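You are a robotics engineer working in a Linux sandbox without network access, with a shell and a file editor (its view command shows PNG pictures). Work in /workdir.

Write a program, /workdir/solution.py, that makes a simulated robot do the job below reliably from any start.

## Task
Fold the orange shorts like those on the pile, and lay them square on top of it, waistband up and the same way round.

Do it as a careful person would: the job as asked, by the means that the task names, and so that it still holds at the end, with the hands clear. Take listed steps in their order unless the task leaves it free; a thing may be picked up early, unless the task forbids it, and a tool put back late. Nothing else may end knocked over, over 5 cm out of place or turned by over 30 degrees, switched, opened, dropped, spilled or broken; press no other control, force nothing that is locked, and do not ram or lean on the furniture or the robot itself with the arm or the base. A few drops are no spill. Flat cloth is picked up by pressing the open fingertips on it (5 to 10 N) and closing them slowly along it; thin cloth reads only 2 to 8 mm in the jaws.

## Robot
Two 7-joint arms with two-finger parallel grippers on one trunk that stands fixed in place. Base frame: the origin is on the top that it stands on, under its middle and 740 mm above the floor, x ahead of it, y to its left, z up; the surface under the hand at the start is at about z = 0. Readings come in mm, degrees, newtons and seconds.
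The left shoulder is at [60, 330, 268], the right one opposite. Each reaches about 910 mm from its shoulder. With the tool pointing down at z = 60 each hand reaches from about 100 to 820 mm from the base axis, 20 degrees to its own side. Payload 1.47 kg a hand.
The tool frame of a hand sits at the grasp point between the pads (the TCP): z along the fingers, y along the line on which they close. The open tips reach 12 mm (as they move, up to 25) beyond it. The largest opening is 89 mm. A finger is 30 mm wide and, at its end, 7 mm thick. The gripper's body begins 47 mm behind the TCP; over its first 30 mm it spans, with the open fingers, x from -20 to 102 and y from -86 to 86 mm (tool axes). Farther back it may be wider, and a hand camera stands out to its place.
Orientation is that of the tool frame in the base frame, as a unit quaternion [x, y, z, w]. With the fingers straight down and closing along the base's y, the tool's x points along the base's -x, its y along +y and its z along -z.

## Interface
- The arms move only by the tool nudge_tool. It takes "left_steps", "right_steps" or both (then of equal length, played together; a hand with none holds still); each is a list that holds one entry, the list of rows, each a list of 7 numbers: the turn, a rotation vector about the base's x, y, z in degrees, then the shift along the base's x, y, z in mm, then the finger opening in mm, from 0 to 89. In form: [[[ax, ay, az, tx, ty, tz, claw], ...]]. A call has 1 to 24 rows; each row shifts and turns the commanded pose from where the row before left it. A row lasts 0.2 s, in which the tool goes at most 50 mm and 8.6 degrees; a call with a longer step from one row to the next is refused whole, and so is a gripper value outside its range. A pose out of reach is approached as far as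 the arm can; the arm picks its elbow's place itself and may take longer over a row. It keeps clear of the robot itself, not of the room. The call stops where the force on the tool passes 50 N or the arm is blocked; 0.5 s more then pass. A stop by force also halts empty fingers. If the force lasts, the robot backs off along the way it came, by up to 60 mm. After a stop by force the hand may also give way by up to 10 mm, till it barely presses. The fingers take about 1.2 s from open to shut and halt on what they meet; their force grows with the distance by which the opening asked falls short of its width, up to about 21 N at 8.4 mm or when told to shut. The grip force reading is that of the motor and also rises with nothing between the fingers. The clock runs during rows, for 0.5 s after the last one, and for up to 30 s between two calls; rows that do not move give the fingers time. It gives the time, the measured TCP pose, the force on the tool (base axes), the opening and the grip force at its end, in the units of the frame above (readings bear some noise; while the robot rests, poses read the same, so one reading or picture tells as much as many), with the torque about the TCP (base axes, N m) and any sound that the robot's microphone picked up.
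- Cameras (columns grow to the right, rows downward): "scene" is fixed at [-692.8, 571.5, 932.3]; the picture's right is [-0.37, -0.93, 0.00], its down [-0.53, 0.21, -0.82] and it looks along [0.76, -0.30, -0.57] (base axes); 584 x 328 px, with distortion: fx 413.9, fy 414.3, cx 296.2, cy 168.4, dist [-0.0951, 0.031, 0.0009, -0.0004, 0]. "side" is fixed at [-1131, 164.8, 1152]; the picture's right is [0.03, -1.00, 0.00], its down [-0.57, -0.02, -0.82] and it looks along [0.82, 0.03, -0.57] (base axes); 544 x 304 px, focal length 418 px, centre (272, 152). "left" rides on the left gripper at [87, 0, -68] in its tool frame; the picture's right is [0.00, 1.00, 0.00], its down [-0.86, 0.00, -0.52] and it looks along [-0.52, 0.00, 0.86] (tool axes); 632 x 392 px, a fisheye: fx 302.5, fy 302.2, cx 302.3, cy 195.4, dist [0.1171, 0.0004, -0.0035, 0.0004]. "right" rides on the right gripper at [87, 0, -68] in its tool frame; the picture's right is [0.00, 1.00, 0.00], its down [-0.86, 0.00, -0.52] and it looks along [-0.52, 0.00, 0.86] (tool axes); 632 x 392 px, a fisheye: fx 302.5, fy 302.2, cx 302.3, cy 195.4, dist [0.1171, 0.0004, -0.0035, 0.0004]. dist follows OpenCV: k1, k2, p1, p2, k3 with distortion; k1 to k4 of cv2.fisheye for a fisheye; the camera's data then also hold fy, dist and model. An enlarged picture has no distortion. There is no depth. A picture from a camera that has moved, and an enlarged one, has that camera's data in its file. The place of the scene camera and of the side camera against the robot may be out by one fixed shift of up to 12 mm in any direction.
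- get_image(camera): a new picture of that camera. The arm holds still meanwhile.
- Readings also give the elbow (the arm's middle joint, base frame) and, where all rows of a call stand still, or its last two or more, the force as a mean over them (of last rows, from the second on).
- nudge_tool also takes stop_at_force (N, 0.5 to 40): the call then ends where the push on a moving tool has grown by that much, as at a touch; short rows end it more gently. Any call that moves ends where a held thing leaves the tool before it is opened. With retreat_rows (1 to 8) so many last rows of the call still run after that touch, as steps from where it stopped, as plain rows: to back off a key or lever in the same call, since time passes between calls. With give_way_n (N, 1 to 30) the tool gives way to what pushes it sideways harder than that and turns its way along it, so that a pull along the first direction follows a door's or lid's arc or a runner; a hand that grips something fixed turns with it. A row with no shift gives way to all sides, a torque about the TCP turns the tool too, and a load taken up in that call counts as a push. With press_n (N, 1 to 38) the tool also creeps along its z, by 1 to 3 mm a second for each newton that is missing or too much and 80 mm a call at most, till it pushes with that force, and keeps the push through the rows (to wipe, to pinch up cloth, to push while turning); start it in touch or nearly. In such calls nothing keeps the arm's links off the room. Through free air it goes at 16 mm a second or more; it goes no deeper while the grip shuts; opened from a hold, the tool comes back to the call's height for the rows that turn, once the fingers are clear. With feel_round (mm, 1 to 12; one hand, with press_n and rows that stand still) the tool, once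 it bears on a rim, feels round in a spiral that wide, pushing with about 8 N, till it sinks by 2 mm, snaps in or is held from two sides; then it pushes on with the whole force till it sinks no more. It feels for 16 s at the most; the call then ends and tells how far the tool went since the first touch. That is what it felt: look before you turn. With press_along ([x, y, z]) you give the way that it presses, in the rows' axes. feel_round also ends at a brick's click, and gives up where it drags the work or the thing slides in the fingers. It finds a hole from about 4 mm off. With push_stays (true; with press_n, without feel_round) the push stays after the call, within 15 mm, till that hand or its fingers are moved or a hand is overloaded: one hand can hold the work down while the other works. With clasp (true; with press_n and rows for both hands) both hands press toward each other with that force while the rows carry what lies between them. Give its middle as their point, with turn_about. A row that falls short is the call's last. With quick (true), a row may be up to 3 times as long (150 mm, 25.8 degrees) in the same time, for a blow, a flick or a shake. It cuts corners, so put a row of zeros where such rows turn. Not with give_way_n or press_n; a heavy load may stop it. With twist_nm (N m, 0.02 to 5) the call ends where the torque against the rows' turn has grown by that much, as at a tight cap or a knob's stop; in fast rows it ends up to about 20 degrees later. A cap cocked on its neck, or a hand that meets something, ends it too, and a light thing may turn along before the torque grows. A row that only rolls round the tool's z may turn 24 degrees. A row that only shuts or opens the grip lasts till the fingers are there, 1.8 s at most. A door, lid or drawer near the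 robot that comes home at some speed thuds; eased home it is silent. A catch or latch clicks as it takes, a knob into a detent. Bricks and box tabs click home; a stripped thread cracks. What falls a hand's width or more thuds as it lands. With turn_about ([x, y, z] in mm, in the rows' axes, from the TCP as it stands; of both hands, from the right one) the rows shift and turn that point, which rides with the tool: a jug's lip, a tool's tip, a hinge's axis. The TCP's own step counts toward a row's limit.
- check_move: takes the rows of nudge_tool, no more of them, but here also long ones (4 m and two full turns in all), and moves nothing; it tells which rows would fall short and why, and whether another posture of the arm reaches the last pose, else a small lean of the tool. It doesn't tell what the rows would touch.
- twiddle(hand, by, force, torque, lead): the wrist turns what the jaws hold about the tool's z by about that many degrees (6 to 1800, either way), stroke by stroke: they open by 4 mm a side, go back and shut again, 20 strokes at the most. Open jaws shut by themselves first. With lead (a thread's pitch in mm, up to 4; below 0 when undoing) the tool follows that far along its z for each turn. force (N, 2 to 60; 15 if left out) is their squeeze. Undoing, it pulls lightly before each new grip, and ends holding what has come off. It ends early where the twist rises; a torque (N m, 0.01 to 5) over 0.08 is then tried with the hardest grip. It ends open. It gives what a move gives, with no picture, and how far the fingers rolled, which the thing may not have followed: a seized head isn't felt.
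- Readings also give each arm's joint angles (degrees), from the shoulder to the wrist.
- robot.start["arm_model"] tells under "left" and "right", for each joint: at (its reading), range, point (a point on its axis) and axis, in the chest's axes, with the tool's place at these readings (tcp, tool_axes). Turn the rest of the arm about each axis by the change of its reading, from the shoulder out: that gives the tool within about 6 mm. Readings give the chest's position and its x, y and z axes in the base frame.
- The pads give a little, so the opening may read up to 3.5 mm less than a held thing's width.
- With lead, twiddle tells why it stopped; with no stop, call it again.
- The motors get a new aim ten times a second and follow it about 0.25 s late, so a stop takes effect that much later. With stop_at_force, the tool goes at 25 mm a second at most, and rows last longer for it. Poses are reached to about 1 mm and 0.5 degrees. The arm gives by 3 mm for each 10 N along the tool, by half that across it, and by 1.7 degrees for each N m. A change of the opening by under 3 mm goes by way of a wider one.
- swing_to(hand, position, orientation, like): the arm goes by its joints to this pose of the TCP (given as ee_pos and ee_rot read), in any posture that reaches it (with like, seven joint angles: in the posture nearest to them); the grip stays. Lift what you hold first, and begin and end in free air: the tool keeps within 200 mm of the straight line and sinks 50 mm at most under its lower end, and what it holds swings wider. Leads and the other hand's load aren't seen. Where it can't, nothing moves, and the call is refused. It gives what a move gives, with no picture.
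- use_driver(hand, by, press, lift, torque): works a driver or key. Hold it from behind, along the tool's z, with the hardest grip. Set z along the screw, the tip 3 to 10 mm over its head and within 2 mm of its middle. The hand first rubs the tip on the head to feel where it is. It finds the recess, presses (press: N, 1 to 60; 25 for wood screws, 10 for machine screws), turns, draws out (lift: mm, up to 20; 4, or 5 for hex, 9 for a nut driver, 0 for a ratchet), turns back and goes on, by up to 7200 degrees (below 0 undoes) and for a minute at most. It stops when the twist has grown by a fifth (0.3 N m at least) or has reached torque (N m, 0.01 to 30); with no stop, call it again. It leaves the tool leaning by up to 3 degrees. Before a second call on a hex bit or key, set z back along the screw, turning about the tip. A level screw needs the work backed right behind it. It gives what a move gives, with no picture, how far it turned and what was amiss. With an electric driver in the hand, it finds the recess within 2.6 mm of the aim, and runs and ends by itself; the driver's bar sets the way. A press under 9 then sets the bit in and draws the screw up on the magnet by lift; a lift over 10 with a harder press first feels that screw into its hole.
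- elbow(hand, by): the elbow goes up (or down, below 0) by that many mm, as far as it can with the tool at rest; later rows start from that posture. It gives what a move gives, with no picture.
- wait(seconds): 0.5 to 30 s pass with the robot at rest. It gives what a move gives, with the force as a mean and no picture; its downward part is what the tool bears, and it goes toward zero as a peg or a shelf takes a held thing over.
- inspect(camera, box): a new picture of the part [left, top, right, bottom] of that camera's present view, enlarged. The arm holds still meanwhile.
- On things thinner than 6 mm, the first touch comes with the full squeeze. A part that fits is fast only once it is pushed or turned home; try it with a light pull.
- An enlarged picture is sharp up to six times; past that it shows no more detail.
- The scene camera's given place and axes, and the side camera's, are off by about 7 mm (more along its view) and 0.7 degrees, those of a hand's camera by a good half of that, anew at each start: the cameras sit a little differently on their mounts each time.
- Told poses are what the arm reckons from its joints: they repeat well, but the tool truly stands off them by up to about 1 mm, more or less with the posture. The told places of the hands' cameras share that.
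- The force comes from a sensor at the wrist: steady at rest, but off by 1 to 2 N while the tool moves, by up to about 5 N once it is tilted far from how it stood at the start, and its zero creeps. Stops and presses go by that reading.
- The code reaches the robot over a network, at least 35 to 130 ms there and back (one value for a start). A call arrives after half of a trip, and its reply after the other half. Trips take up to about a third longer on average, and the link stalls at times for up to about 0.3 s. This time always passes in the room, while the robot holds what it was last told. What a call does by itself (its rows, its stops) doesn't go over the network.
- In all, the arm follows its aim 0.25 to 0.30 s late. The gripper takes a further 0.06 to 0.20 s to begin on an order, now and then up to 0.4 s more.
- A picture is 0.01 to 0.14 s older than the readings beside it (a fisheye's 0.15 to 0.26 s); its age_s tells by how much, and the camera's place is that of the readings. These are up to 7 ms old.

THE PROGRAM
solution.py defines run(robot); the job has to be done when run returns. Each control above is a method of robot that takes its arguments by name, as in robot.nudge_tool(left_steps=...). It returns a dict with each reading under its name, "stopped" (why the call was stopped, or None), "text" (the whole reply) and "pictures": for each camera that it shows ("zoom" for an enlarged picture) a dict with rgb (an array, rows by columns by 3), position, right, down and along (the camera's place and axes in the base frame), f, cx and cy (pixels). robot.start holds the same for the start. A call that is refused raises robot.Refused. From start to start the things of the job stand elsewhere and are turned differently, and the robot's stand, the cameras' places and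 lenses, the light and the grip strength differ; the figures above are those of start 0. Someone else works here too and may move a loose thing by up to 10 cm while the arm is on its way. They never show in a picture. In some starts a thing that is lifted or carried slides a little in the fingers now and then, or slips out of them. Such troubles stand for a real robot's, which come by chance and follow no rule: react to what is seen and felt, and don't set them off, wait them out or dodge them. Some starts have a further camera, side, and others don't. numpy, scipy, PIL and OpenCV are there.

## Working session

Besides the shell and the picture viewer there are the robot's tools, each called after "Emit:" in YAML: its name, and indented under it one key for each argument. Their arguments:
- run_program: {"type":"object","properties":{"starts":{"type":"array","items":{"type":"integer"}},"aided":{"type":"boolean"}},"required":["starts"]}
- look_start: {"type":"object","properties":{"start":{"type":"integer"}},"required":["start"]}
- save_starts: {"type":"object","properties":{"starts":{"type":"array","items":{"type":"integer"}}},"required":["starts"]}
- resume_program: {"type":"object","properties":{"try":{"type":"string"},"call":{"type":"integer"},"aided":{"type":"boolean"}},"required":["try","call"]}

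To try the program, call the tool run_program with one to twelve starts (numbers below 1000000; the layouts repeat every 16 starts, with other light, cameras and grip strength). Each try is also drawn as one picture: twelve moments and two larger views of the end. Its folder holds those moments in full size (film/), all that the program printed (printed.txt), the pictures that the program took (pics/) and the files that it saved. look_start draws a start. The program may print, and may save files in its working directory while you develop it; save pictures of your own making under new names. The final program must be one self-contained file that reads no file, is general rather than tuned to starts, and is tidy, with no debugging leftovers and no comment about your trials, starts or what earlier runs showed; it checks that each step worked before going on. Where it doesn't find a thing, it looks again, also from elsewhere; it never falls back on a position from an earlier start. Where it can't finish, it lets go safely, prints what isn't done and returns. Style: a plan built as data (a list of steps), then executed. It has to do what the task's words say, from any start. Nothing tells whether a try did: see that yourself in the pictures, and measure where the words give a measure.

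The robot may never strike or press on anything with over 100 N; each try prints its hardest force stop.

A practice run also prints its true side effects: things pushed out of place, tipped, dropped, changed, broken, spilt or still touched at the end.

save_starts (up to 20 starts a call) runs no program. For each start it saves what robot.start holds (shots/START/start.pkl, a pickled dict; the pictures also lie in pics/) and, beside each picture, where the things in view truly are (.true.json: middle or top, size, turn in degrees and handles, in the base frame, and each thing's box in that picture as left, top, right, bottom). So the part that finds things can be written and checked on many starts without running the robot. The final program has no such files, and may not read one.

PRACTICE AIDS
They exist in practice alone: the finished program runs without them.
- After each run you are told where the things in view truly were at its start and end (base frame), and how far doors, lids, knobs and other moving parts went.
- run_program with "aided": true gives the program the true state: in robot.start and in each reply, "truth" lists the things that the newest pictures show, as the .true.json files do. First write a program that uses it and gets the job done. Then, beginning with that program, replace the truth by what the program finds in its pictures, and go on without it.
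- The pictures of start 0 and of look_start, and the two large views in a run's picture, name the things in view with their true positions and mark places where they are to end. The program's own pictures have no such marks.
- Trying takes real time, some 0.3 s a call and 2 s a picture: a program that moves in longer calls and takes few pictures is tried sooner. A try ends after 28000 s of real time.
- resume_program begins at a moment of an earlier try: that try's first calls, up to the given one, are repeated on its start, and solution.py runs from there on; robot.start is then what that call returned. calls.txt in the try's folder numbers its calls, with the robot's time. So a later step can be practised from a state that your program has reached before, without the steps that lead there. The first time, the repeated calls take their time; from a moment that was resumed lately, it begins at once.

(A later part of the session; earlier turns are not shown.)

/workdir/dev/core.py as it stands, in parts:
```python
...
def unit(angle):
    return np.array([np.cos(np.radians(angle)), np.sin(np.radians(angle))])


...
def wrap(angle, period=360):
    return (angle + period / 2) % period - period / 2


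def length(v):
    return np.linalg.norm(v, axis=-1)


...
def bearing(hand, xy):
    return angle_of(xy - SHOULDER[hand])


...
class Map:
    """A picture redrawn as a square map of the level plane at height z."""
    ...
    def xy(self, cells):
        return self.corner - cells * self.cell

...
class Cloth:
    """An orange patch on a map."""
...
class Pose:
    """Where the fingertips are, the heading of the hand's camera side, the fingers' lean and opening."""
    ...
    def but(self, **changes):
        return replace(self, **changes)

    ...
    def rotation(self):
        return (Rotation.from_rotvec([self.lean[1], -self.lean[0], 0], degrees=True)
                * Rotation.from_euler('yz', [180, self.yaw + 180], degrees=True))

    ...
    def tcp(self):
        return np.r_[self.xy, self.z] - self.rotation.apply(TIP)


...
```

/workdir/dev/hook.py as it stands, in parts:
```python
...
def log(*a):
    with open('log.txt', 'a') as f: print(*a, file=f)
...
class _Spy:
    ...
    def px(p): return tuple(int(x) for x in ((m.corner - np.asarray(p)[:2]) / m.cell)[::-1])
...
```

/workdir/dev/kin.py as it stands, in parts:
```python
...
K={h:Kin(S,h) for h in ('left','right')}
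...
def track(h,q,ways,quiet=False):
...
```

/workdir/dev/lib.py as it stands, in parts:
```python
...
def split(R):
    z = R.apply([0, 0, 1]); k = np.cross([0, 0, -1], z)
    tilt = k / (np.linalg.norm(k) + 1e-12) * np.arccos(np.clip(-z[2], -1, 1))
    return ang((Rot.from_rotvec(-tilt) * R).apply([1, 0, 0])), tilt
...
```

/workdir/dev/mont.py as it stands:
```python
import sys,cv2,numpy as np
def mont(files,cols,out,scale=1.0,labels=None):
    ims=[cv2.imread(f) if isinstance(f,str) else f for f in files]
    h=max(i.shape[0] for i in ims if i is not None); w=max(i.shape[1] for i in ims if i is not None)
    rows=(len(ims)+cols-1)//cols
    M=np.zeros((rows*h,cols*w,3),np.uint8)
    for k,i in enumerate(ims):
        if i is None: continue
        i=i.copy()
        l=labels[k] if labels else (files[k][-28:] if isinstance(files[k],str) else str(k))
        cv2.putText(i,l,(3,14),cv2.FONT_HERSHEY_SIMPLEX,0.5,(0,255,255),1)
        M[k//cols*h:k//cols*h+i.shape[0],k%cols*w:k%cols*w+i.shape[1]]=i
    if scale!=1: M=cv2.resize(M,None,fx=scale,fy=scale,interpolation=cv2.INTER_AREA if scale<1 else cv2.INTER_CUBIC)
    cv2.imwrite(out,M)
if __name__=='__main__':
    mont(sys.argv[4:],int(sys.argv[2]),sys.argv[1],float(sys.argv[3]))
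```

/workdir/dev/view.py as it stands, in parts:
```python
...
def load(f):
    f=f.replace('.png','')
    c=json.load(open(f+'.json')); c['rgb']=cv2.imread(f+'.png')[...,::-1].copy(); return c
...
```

View /workdir/dev/m1.png

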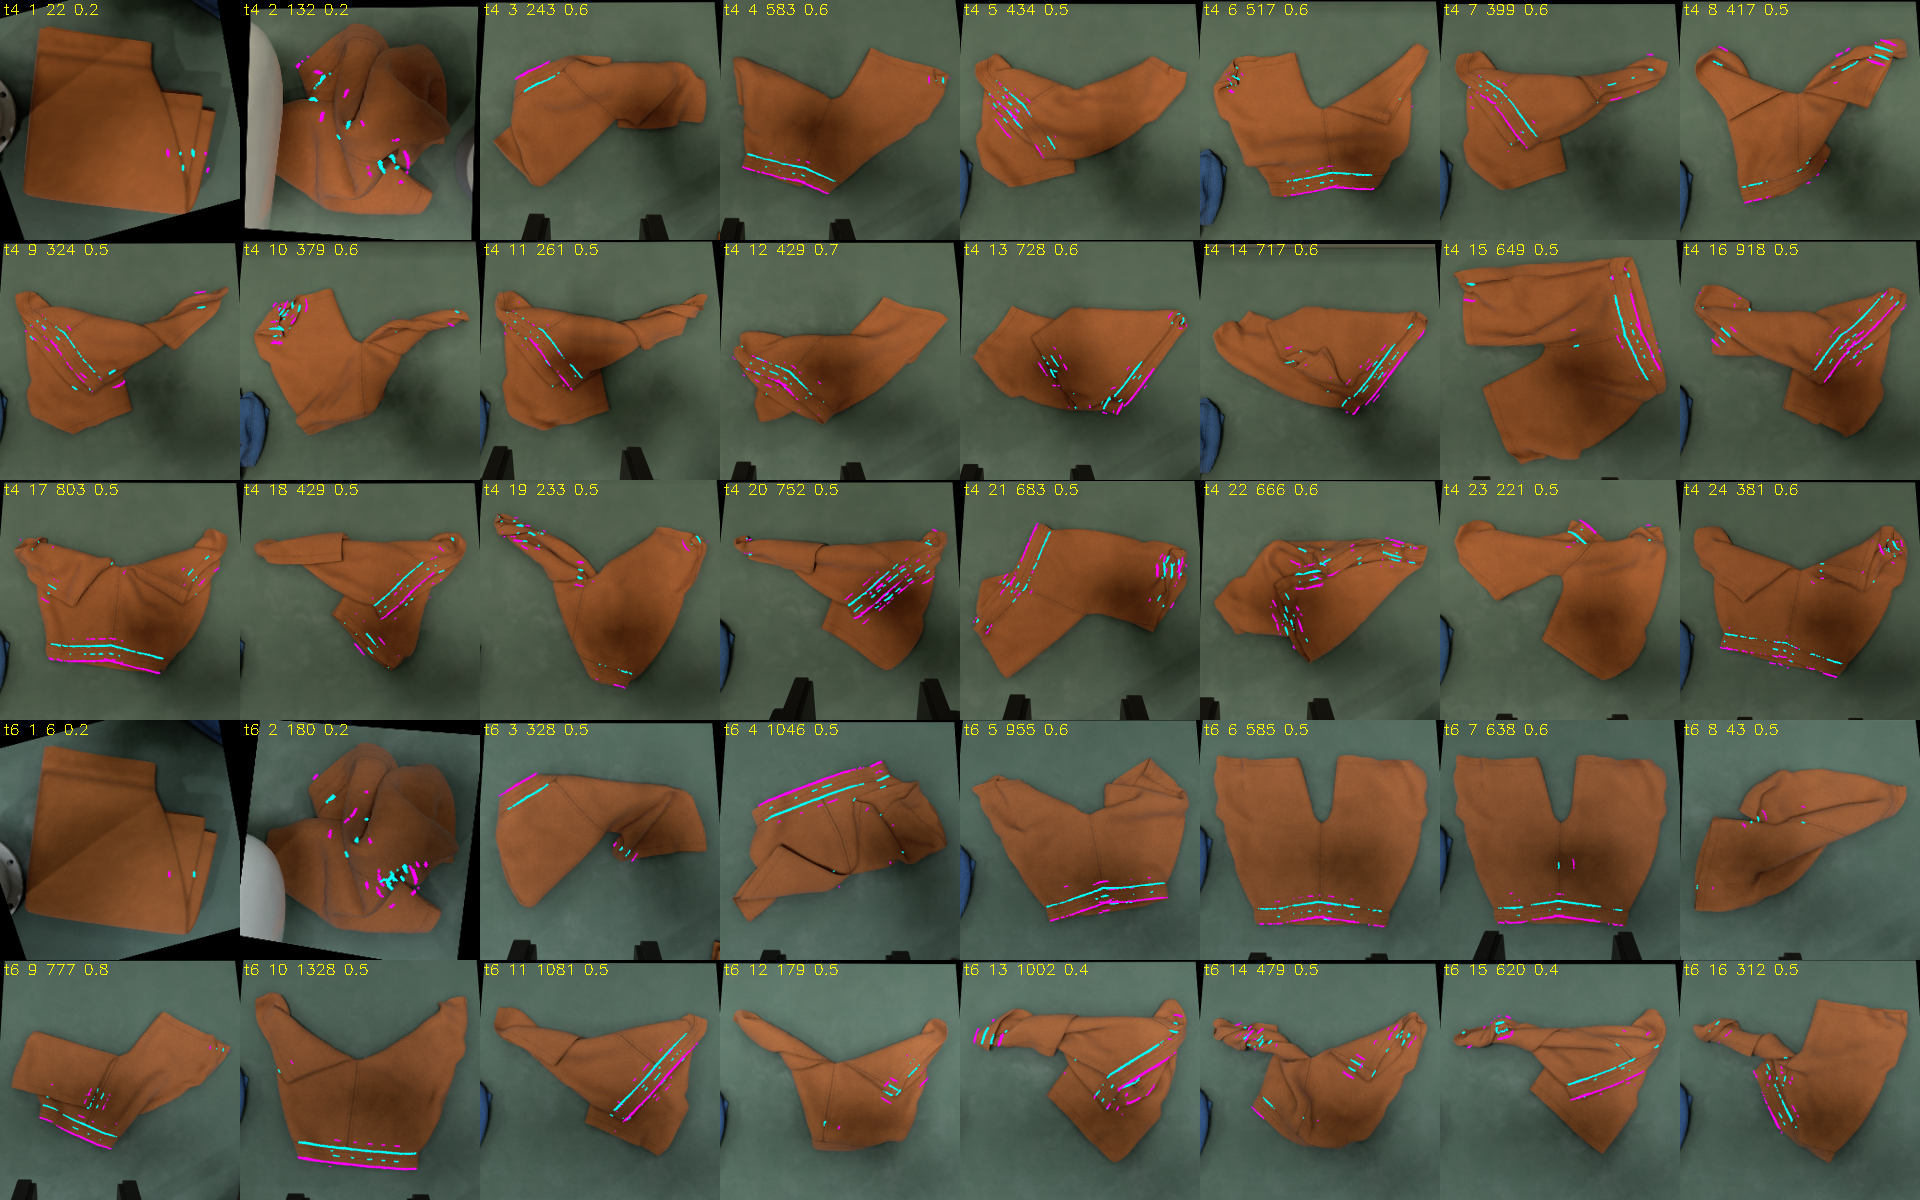

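```bash
cd /workdir; cat > dev/band.py <<'E'
import sys,glob,cv2,numpy as np,time
sys.path.insert(0,'/workdir/dev')
from core import *
from mont import mont
def loadmap(f):
    d=np.load(f); m=Map.__new__(Map); m.rgb=d['rgb']; m.seen=d['seen']; m.corner=d['corner']; m.cell=float(d['cell'])
    return Cloth(m,d['mask']),d['truth']
def bands(self):
    grey = np.log(self.map.rgb[..., :2].astype(np.float32) @ np.float32([0.7, 0.3]) + 3)
    inside = ndimage.binary_erosion(self.mask, iterations=2).astype(np.uint8)
    n = len(grey)
    big = int(1.42 * n)
    hits = []
    for angle in range(0, 180, 10):
        turn = cv2.getRotationMatrix2D((n / 2, n / 2), angle, 1) + [[0, 0, (big - n) / 2]] * 2
        back = cv2.invertAffineTransform(turn)
        within = cv2.warpAffine(inside, turn, (big, big)) > 0
        dark = ndimage.gaussian_filter(cv2.warpAffine(grey, turn, (big, big), flags=cv2.INTER_CUBIC), (1.3, 4), order=(2, 0))
        crests = within & (dark > 0.012) & (dark == ndimage.maximum_filter1d(dark, 17, 0))
        for sign in (1, -1):
            r, c = np.nonzero(crests & np.roll(within, -sign * 20, 0) & ~np.roll(within, -sign * 50, 0))
            second, between, third, beyond = (dark[(r + sign * d) % big, c] for d in (7, 11, 16, 20))
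            cells = (np.c_[c, r] @ back[:, :2].T + back[:, 2])[:, ::-1]
            hits.append(np.c_[cells, np.full(len(r), 180 * (sign > 0) - angle), dark[r, c], second - between, third - between, third - beyond])
    hits = np.concatenate(hits)
    cells = np.clip(np.rint(hits[:, :2]).astype(int), 0, n - 1)
    out = []
    for heading in range(0, 360, 20):
        near = np.abs(wrap(hits[:, 2] - heading)) <= 25
        drawn = np.zeros((n, n), np.uint8)
        drawn[tuple(cells[near].T)] = 1
        stroke = cv2.line(np.zeros((17, 17), np.uint8), *(tuple(int(x) for x in np.rint(8 + s * 7 * unit(heading + 90)[::-1])) for s in (1, -1)), 1, 2)
        count, labels = cv2.connectedComponents(cv2.dilate(drawn, stroke))
        of = labels[tuple(cells.T)] * near
        for k in range(1, count):
            part = hits[of == k]
            if len(part) < 40: continue
            pts = self.map.xy(part[:, :2]); along = pts @ unit(heading + 90)
            ends = pts[[along.argmin(), along.argmax()]]
            out.append((length(ends[0] - ends[1]), np.median(part[:, 4:], 0).min(), pts, ends, heading, np.median(part[:,3])))
    return sorted(out, key=lambda o: -o[0])
if __name__=='__main__':
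    ims=[];lab=[]
    for a in sys.argv[1:]:
        s,_,rng=a.partition(':'); lo,hi=[int(x) for x in rng.split('-')]
        for k in range(lo,hi+1):
            try: c,t=loadmap(f'/workdir/runs/{s}/m{k:02d}.npz')
            except FileNotFoundError: continue
            t0=time.time(); B=bands(c); dt=time.time()-t0
            im=c.map.rgb[...,::-1].copy(); px=lambda q:tuple(int(x) for x in ((c.map.corner-q)/c.map.cell)[::-1])
            good=[b for b in B if b[1]>0.003 and b[0]>90]; bad=[b for b in B if b[1]<=0.003 and b[0]>110]
            for b in bad[:1]:
                for q in b[2]: cv2.circle(im,px(q),1,(0,0,255),-1)
            for b in good[:1]:
                for q in b[2]: cv2.circle(im,px(q),1,(255,255,0),-1)
                for q in b[3]: cv2.line(im,px(q),px(q+29*unit(b[4])),(255,0,255),3)
            ims.append(cv2.resize(im,(240,240),interpolation=cv2.INTER_AREA)); lab.append(f'{s[-2:]} {k} '+' '.join(f'{b[0]:.0f}/{b[1]*1000:.0f}' for b in good[:1]+bad[:1]))
    print(dt)
    mont(ims,8,'/workdir/dev/m1.png',labels=lab)
E
python3 dev/band.py 016_start4:2-33 016_start6:2-17; cp dev/m1.png dev/m2.png;  python3 dev/band.py 016_start0:3-26 016_start1:4-27
```

```text
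0.5330705642700195
0.4911479949951172
```

View /workdir/dev/m2.png

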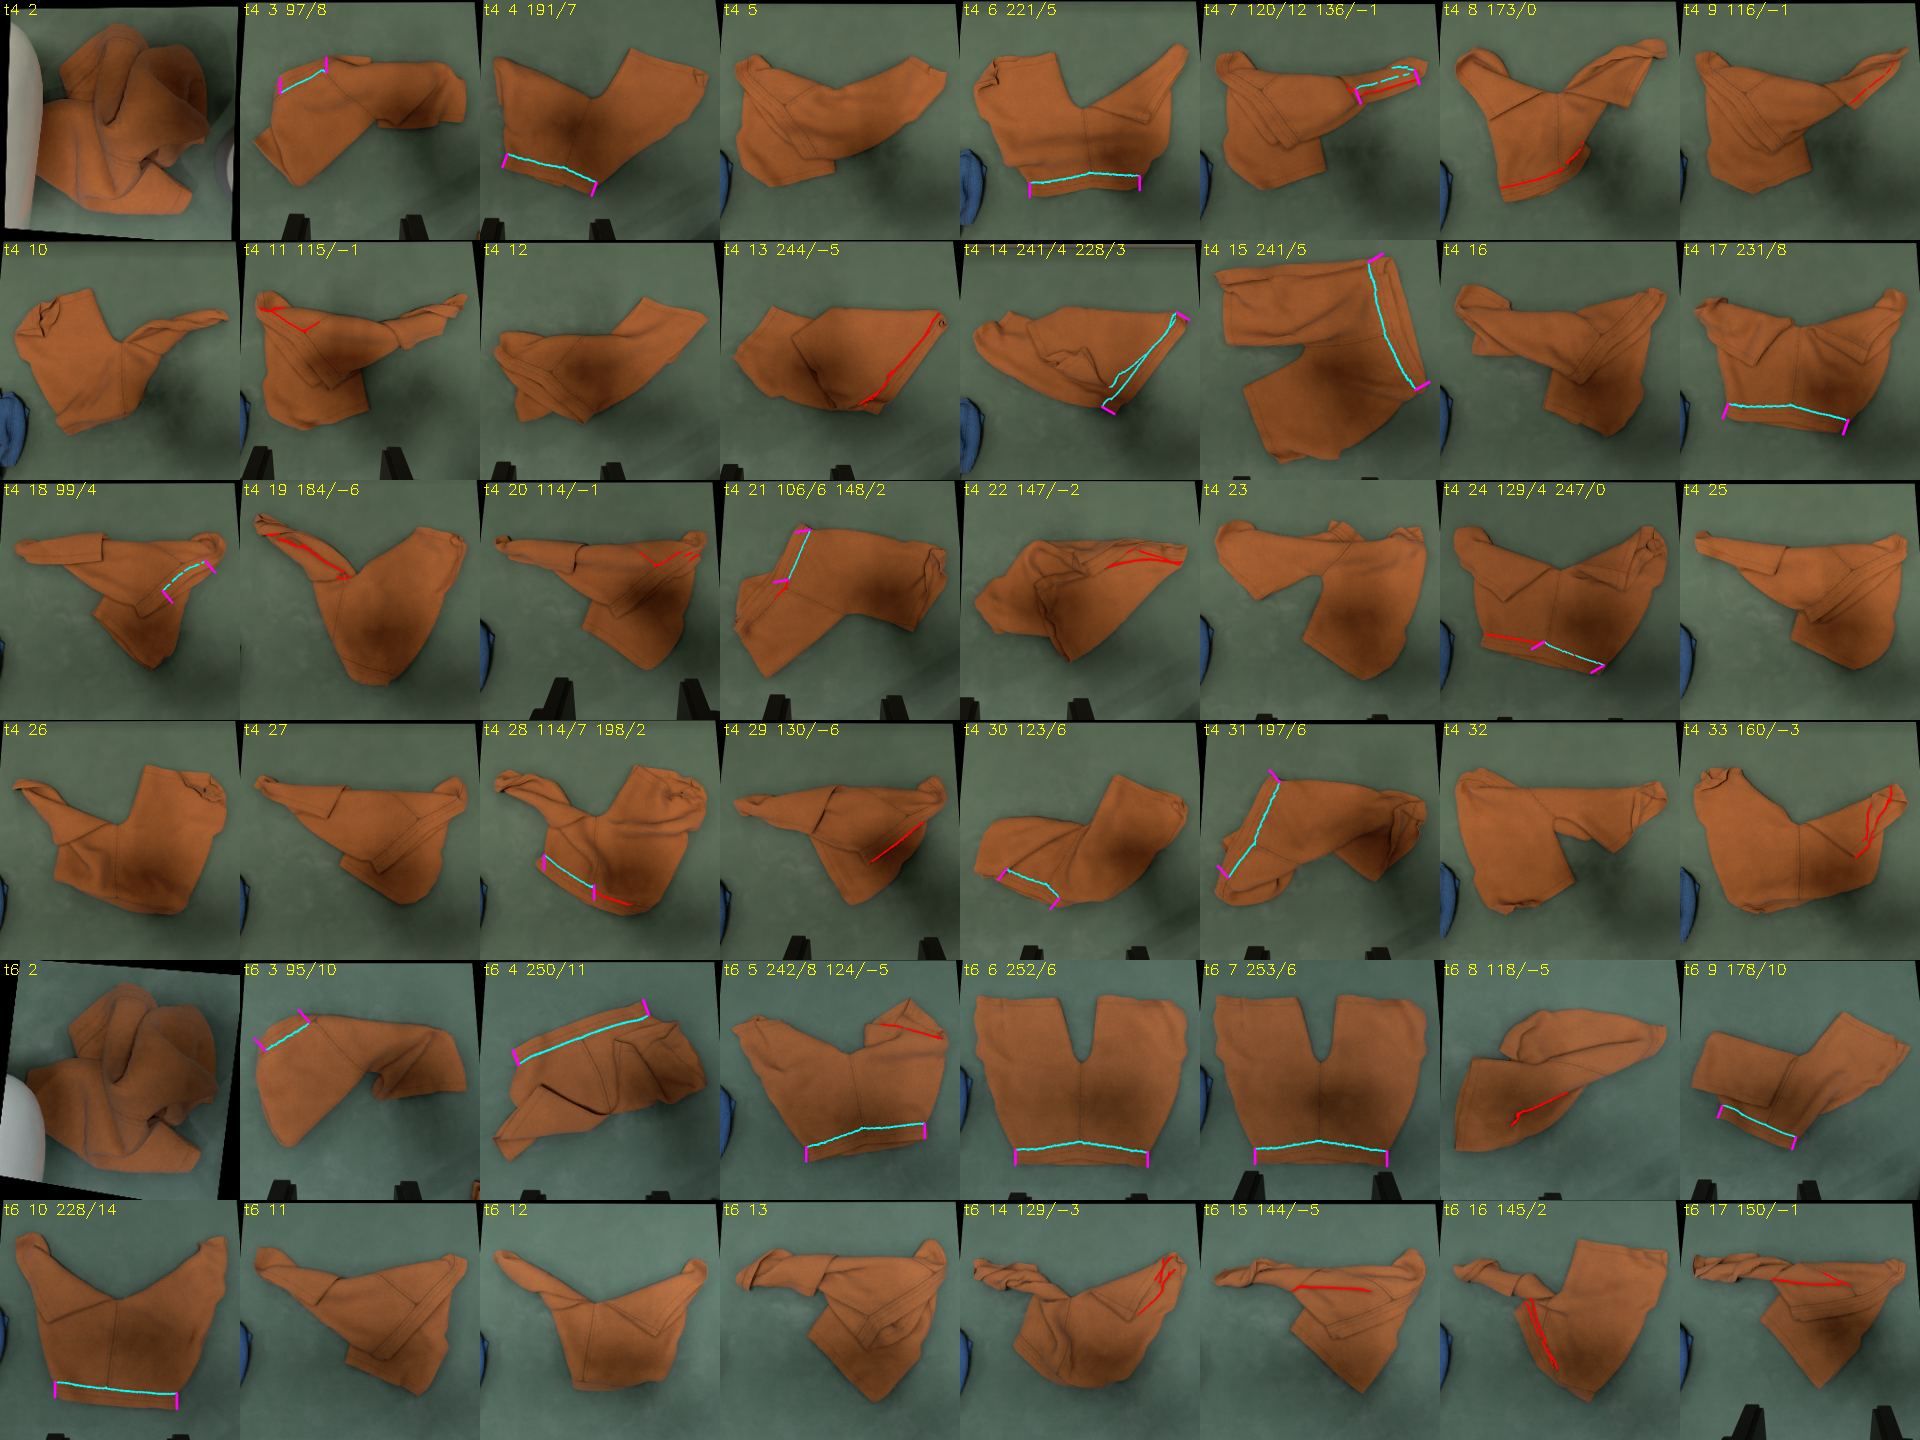

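View /workdir/dev/m1.png

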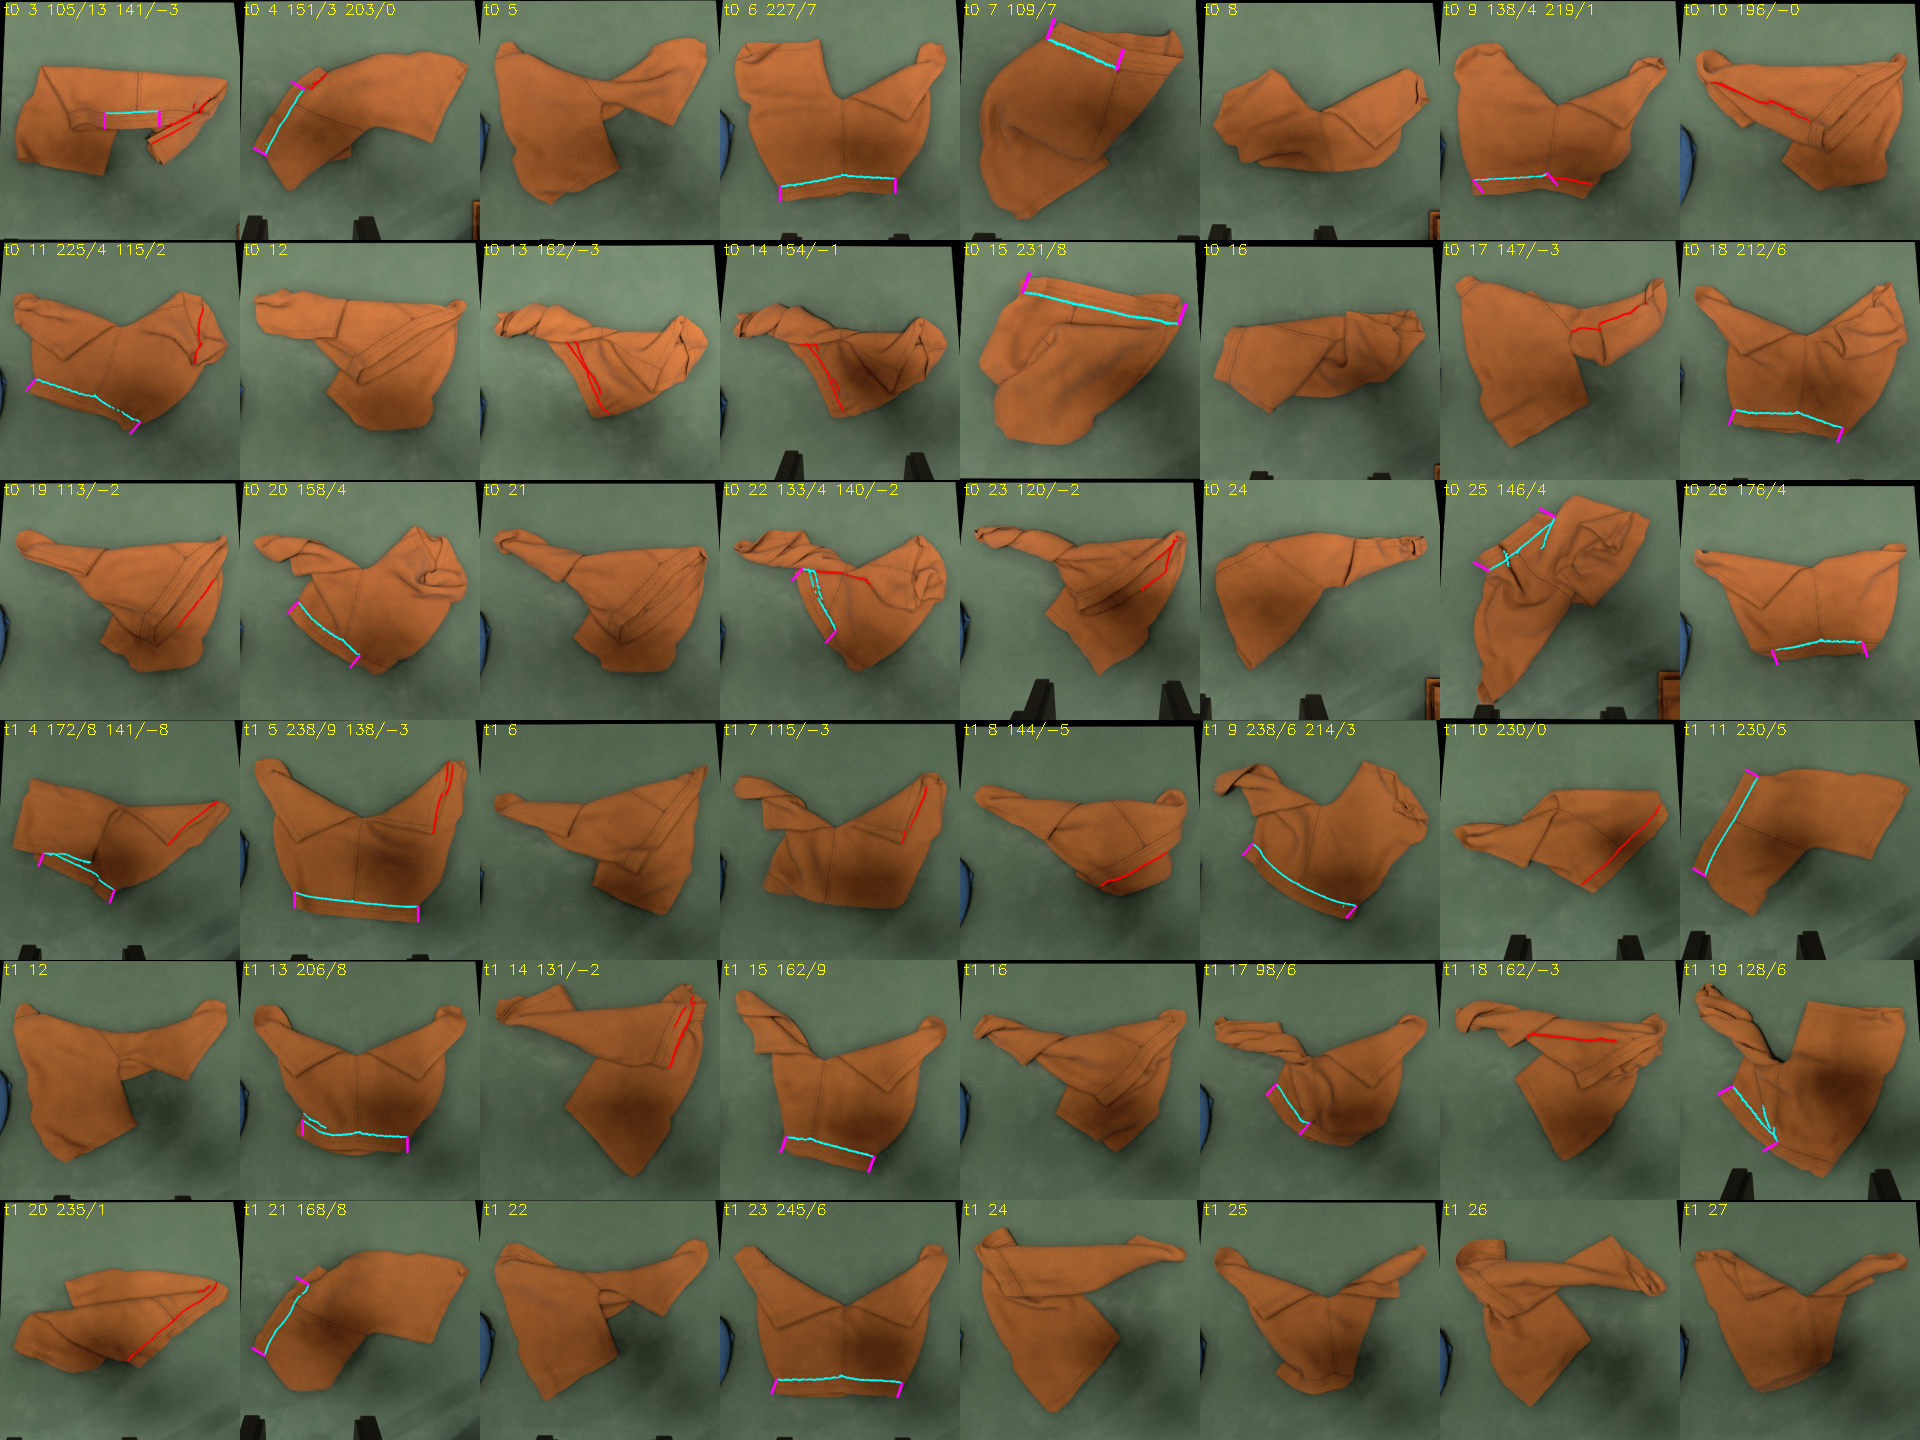

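```bash
cd /workdir; grep -B7 -A5 -m1 '!!' runs/016_start1/log.txt | cut -c1-210; echo; grep -B6 -m1 'pinch caught' runs/016_start4/log.txt | cut -c1-200; echo; grep -B5 'row 16' runs/016_start9/log.txt | cut -c1-200; echo; grep -h -A1 'seen' runs/016_start{6,9,13}/log.txt | grep -B1 'iou 0.9' | grep -v '^--' | cut -c1-150
```

```text
   102 nudge t=232 l[574,106,32] F[0,0,0] w44.4 q[23,33,-1,106,8,42,171] r[302,-146,31] F[0,0,0] w43.9 q[-1,-9,43,166,17,16,93] 
   103 nudge t=235 l[568,88,31] F[1,1,7] w5.3 q[25,33,-1,106,8,41,173] r[322,-137,27] F[-1,1,6] w2.9 q[-8,-3,46,163,5,14,101] 
   104 nudge t=237 l[562,87,39] F[0,0,0] w4.8 q[83,89,-92,101,92,95,175] r[321,-140,42] F[0,0,0] w2.9 q[-4,-8,44,162,13,20,93]  NOTE left hand out of reach, approached as far as the arm can: row 6 (row 6: joint
   105 nudge t=238 l[562,87,39] F[0,0,0] w4.8 q[83,89,-92,101,92,95,175] r[321,-140,45] F[0,0,0] w2.9 q[-3,-9,43,162,14,21,92]  NOTE left hand out of reach, approached as far as the arm can: row 1 (row 1: joint
   106 nudge t=241 l[394,88,207] F[0,-1,-1] w4.8 q[110,82,-116,124,71,110,161] r[330,-198,214] F[0,0,-1] w2.9 q[16,-34,7,150,9,64,2]  NOTE left hand out of reach, approached as far as the arm can: row 12 (row 1
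   107 nudge t=243 l[389,88,221] F[0,-1,-1] w4.8 q[89,109,-136,121,86,142,176] r[329,-200,230] F[0,0,-1] w2.9 q[16,-35,6,148,8,67,0]  NOTE left hand out of reach, approached as far as the arm can: row 3 (row 3:
   108 nudge t=244 l[389,88,221] F[0,0,-1] w4.8 q[89,109,-136,121,86,142,175] r[330,-202,235] F[0,0,-1] w2.9 q[16,-35,6,147,8,68,0]  NOTE left hand out of reach, approached as far as the arm can: row 1 (row 1: 
!!  Trouble('a hand did not get to its place')
 > recover
   109 nudge t=244 l[389,89,212] F[0,-1,-1] w4.8 q[84,115,-141,122,92,149,176] r[330,-201,200] F[0,1,-1] w2.9 q[16,-34,6,152,8,61,-1]  NOTE left hand out of reach, approached as far as the arm can: row 1 (row 1
   110 nudge t=245 l[388,91,202] F[0,0,-1] w4.8 q[83,118,-142,123,94,150,175] r[329,-202,164] F[0,0,0] w2.9 q[16,-31,6,156,9,54,-1]  NOTE left hand out of reach, approached as far as the arm can: row 1 (row 1: 
## open the shorts out t=245 real=2122 call=110
   REFUSED swing_to it found no way there; nothing moved {'hand': 'left', 'position': [340.0, 330.0, 345.0], 'like': [-0.0, -20.0, 0.0, 120.0, 0.0, 80.0, 0.0], 'orientation': [-1.0, 6.123233995736766e-17, 6.123

  fit flat [611, 105] -128.3 1 iou 0.495 gap 135
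 > spread
   421 swing t=1008 l[311,36,227] F[0,0,0] w31.6 q[68,-19,-15,137,-10,58,134] 
   422 swing t=1011 r[511,-240,227] F[0,0,0] w31.6 q[4,0,5,118,5,64,159] 
   423 nudge t=1013 l[310,36,32] F[0,0,0] w43.6 q[65,6,-14,150,-4,20,130] r[592,-240,32] F[0,0,0] w43.6 q[5,30,4,110,4,41,157] 
   424 nudge t=1016 l[330,31,27] F[-2,0,7] w3.2 q[63,10,-14,147,-1,20,126] r[585,-223,26] F[0,0,8] w0.8 q[7,30,4,112,4,40,159] 
!!  Trouble('the pinch caught no cloth')

 > spread
   96 swing t=224 l[511,126,227] F[-1,0,-1] w31.5 q[20,6,2,110,5,66,-19] 
   97 swing t=227 r[272,-96,227] F[0,0,0] w31.5 q[19,-38,27,148,15,64,123] 
   98 nudge t=229 l[547,126,33] F[-1,0,0] w43.8 q[22,28,-1,113,8,40,-24] r[270,-95,32] F[0,0,0] w43.8 q[7,-6,44,163,2,18,138] 
   99 nudge t=236 l[536,111,26] F[-1,2,7] w5.9 q[24,28,0,115,8,38,-22] r[291,-92,27] F[-1,-1,7] w1.8 q[2,-2,45,161,-10,17,143] 
   100 nudge t=240 l[378,103,388] F[-2,0,0] w3.5 q[31,-16,4,107,1,89,-9] r[316,-202,390] F[0,0,0] w0.0 q[32,-36,-3,122,-2,94,14] STOP stopped in row 16 (right hand): the held thing left the tool; the 

 seen m06 [411, -64] area 103 T[[547,-236,13],[557,124,16],[246,57,4],[246,-180,12]] n[244,-61,3] open 0.9 top 45.0
  fit flat [245, -67] 0.8 1 iou 0.944 gap 22
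 seen m07 [411, -64] area 104 T[[547,-236,13],[557,124,16],[246,57,4],[246,-180,12]] n[244,-61,3] open 0.9 top 45.0
  fit flat [246, -67] 0.8 1 iou 0.947 gap 22
 seen m23 [399, -78] area 102 T[[550,-270,20],[544,108,23],[239,54,14],[253,-165,6]] n[244,-70,4] open 0.89 top 33.0
  fit flat [230, -75] -1.3 1 iou 0.935 gap 20
 seen m09 [412, -74] area 102 T[[511,-237,1],[563,114,14],[251,50,7],[264,-169,1]] n[247,-77,3] open 0.88 top 26.0
  fit flat [246, -73] -1.2 1 iou 0.929 gap 34
 seen m10 [412, -68] area 106 T[[565,-252,16],[548,132,16],[242,47,13],[262,-169,1]] n[248,-74,4] open 0.91 top 27.0
  fit flat [245, -76] 2.2 1 iou 0.952 gap 16
 seen m11 [411, -68] area 107 T[[565,-252,16],[548,132,16],[242,47,13],[262,-169,1]] n[248,-74,4] open 0.91 top 27.0
  fit flat [244, -76] 2.2 1 iou 0.952 gap 16
 seen m12 [415, -72] area 105 T[[556,-246,12],[561,110,19],[251,52,13],[262,-169,2]] n[251,-73,3] open 0.9 top 34.0
  fit flat [248, -72] -0.8 1 iou 0.944 gap 18
 seen m13 [415, -72] area 105 T[[556,-246,12],[561,110,19],[251,52,13],[262,-169,2]] n[251,-73,3] open 0.9 top 34.0
  fit flat [246, -72] -1.2 1 iou 0.947 gap 18
 seen m14 [416, -74] area 106 T[[556,-255,16],[562,106,19],[247,51,11],[263,-168,2]] n[247,-69,3] open 0.91 top 29.0
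  fit flat [248, -74] -0.5 1 iou 0.955 gap 14
```

```bash
cd /workdir; cat > dev/t1.py <<'E'
import sys; sys.path.insert(0,'/workdir/dev')
from kin import *
import core as C
print(K['right'].rng.tolist())
for near in (np.array([115.,-495]),np.array([65.,-500]),np.array([100.,-520])):
  for turn in (-101,101,-120,120):
    yaw=C.bearing('right',near+[25,0])+turn
    pose=C.Pose(np.zeros(2),0,yaw,20*C.unit(yaw),45); off=pose.tcp+pose.rotation.apply([87,0,-68])
    p=pose.but(xy=near+[25,0]-off[:2],z=415-off[2])
    b=C.bearing('right',p.xy)
    track('right',[b,-39,0,131,0,87,-C.wrap(yaw-b)],[(f'{turn}',p.tcp,p.rotation)])
    print('    tcp',p.tcp.round(), round(yaw))
E
python3 dev/t1.py; grep -h 'pile m01' runs/016_*/log.txt | cut -c1-120; for s in $(seq 0 15); do python3 - <<E
import json,glob
seen={}
for f in glob.glob('/workdir/shots/$s/pics/*.true.json'):
    d=json.load(open(f)); d=d if isinstance(d,list) else d.get('things',d)
    for t in d:
        if 'folded' in t['name']: seen[round(t['centre'][2])]=([round(x) for x in t['centre']],t['yaw'])
print($s,list(seen.values()))
E
done
```

```text
[[-175.0, 175.0], [-116.0, 118.0], [-175.0, 175.0], [-3.0, 181.0], [-175.0, 175.0], [-95.0, 178.0], [-175.0, 175.0]]
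r -101       err    0 marg  43 q [-50, -46, 13, 138, -7, 98, 123] elbow [-44, -187, 508] wrist [224, -407, 567]
    tcp [ 197. -480.  321.] -165
r 101        err    0 marg  43 q [-78, -46, -13, 138, 7, 98, -123] elbow [13, -160, 508] wrist [19, -506, 567]
    tcp [  93. -530.  321.] 37
r -120       err    0 marg  38 q [-55, -39, 12, 134, -6, 99, 137] elbow [-13, -204, 528] wrist [234, -450, 572]
    tcp [ 198. -499.  321.] -184
r 120        err    0 marg  38 q [-73, -39, -12, 134, 6, 99, -137] elbow [7, -195, 528] wrist [46, -541, 572]
    tcp [ 107. -543.  321.] 56
r -101       err    0 marg  42 q [-65, -48, 13, 139, -7, 100, 123] elbow [-7, -158, 502] wrist [195, -438, 568]
    tcp [ 148. -501.  321.] -181
r 101        err    0 marg  42 q [-95, -48, -13, 139, 7, 100, -123] elbow [65, -146, 502] wrist [-29, -478, 568]
    tcp [  35. -521.  321.] 21
r -120       err    0 marg  38 q [-71, -41, 12, 135, -5, 100, 137] elbow [19, -181, 522] wrist [192, -483, 572]
    tcp [ 145. -520.  321.] -200
r 120        err    0 marg  38 q [-89, -41, -12, 135, 5, 100, -137] elbow [48, -176, 523] wrist [-12, -519, 572]
    tcp [  45. -538.  321.] 40
r -101       err    0 marg  44 q [-59, -43, 13, 137, -8, 96, 122] elbow [-15, -185, 517] wrist [220, -442, 567]
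    tcp [ 183. -512.  321.] -172
r 101        err    0 marg  44 q [-84, -43, -13, 137, 8, 96, -122] elbow [31, -170, 517] wrist [2, -517, 567]
    tcp [  74. -549.  321.] 30
r -120       err    0 marg  38 q [-64, -36, 12, 132, -6, 98, 137] elbow [12, -209, 536] wrist [224, -486, 572]
    tcp [ 182. -531.  321.] -191
r 120        err    0 marg  38 q [-79, -36, -12, 132, 6, 98, -137] elbow [24, -205, 536] wrist [26, -554, 572]
    tcp [  87. -564.  321.] 49
 pile m01 [115, -495] [([121, -509, 38], -89.0), ([113, -520, 22], -88.0), ([117, -513, 7], -90.0)] T[[103,207,2],[101,1
 pile m01 [92, -515] [([96, -529, 38], -94.0), ([86, -537, 22], -93.0), ([91, -527, 7], -95.0)] T[[142,154,1],[124,235,2
 pile m01 [89, -524] [([94, -535, 38], -90.0), ([85, -547, 22], -89.0), ([90, -538, 7], -92.0)] T[[142,154,1],[124,235,2
 pile m01 [49, -508] [([55, -525, 38], -96.0), ([45, -530, 22], -95.0), ([51, -521, 7], -98.0)] T[[4,156,1],[22,75,2],[7
 pile m01 [105, -505] [([115, -519, 38], -97.0), ([103, -522, 22], -96.0), ([111, -513, 7], -99.0)] T[[54,156,1],[72,75,
 pile m01 [54, -566] [([56, -580, 38], -89.0), ([48, -591, 22], -88.0), ([53, -583, 7], -91.0)] T[[92,154,1],[74,235,2],
0 []
1 []
2 []
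3 []
4 []
5 []
6 []
7 []
8 []
9 []
10 []
11 []
12 []
13 []
14 []
15 []
```

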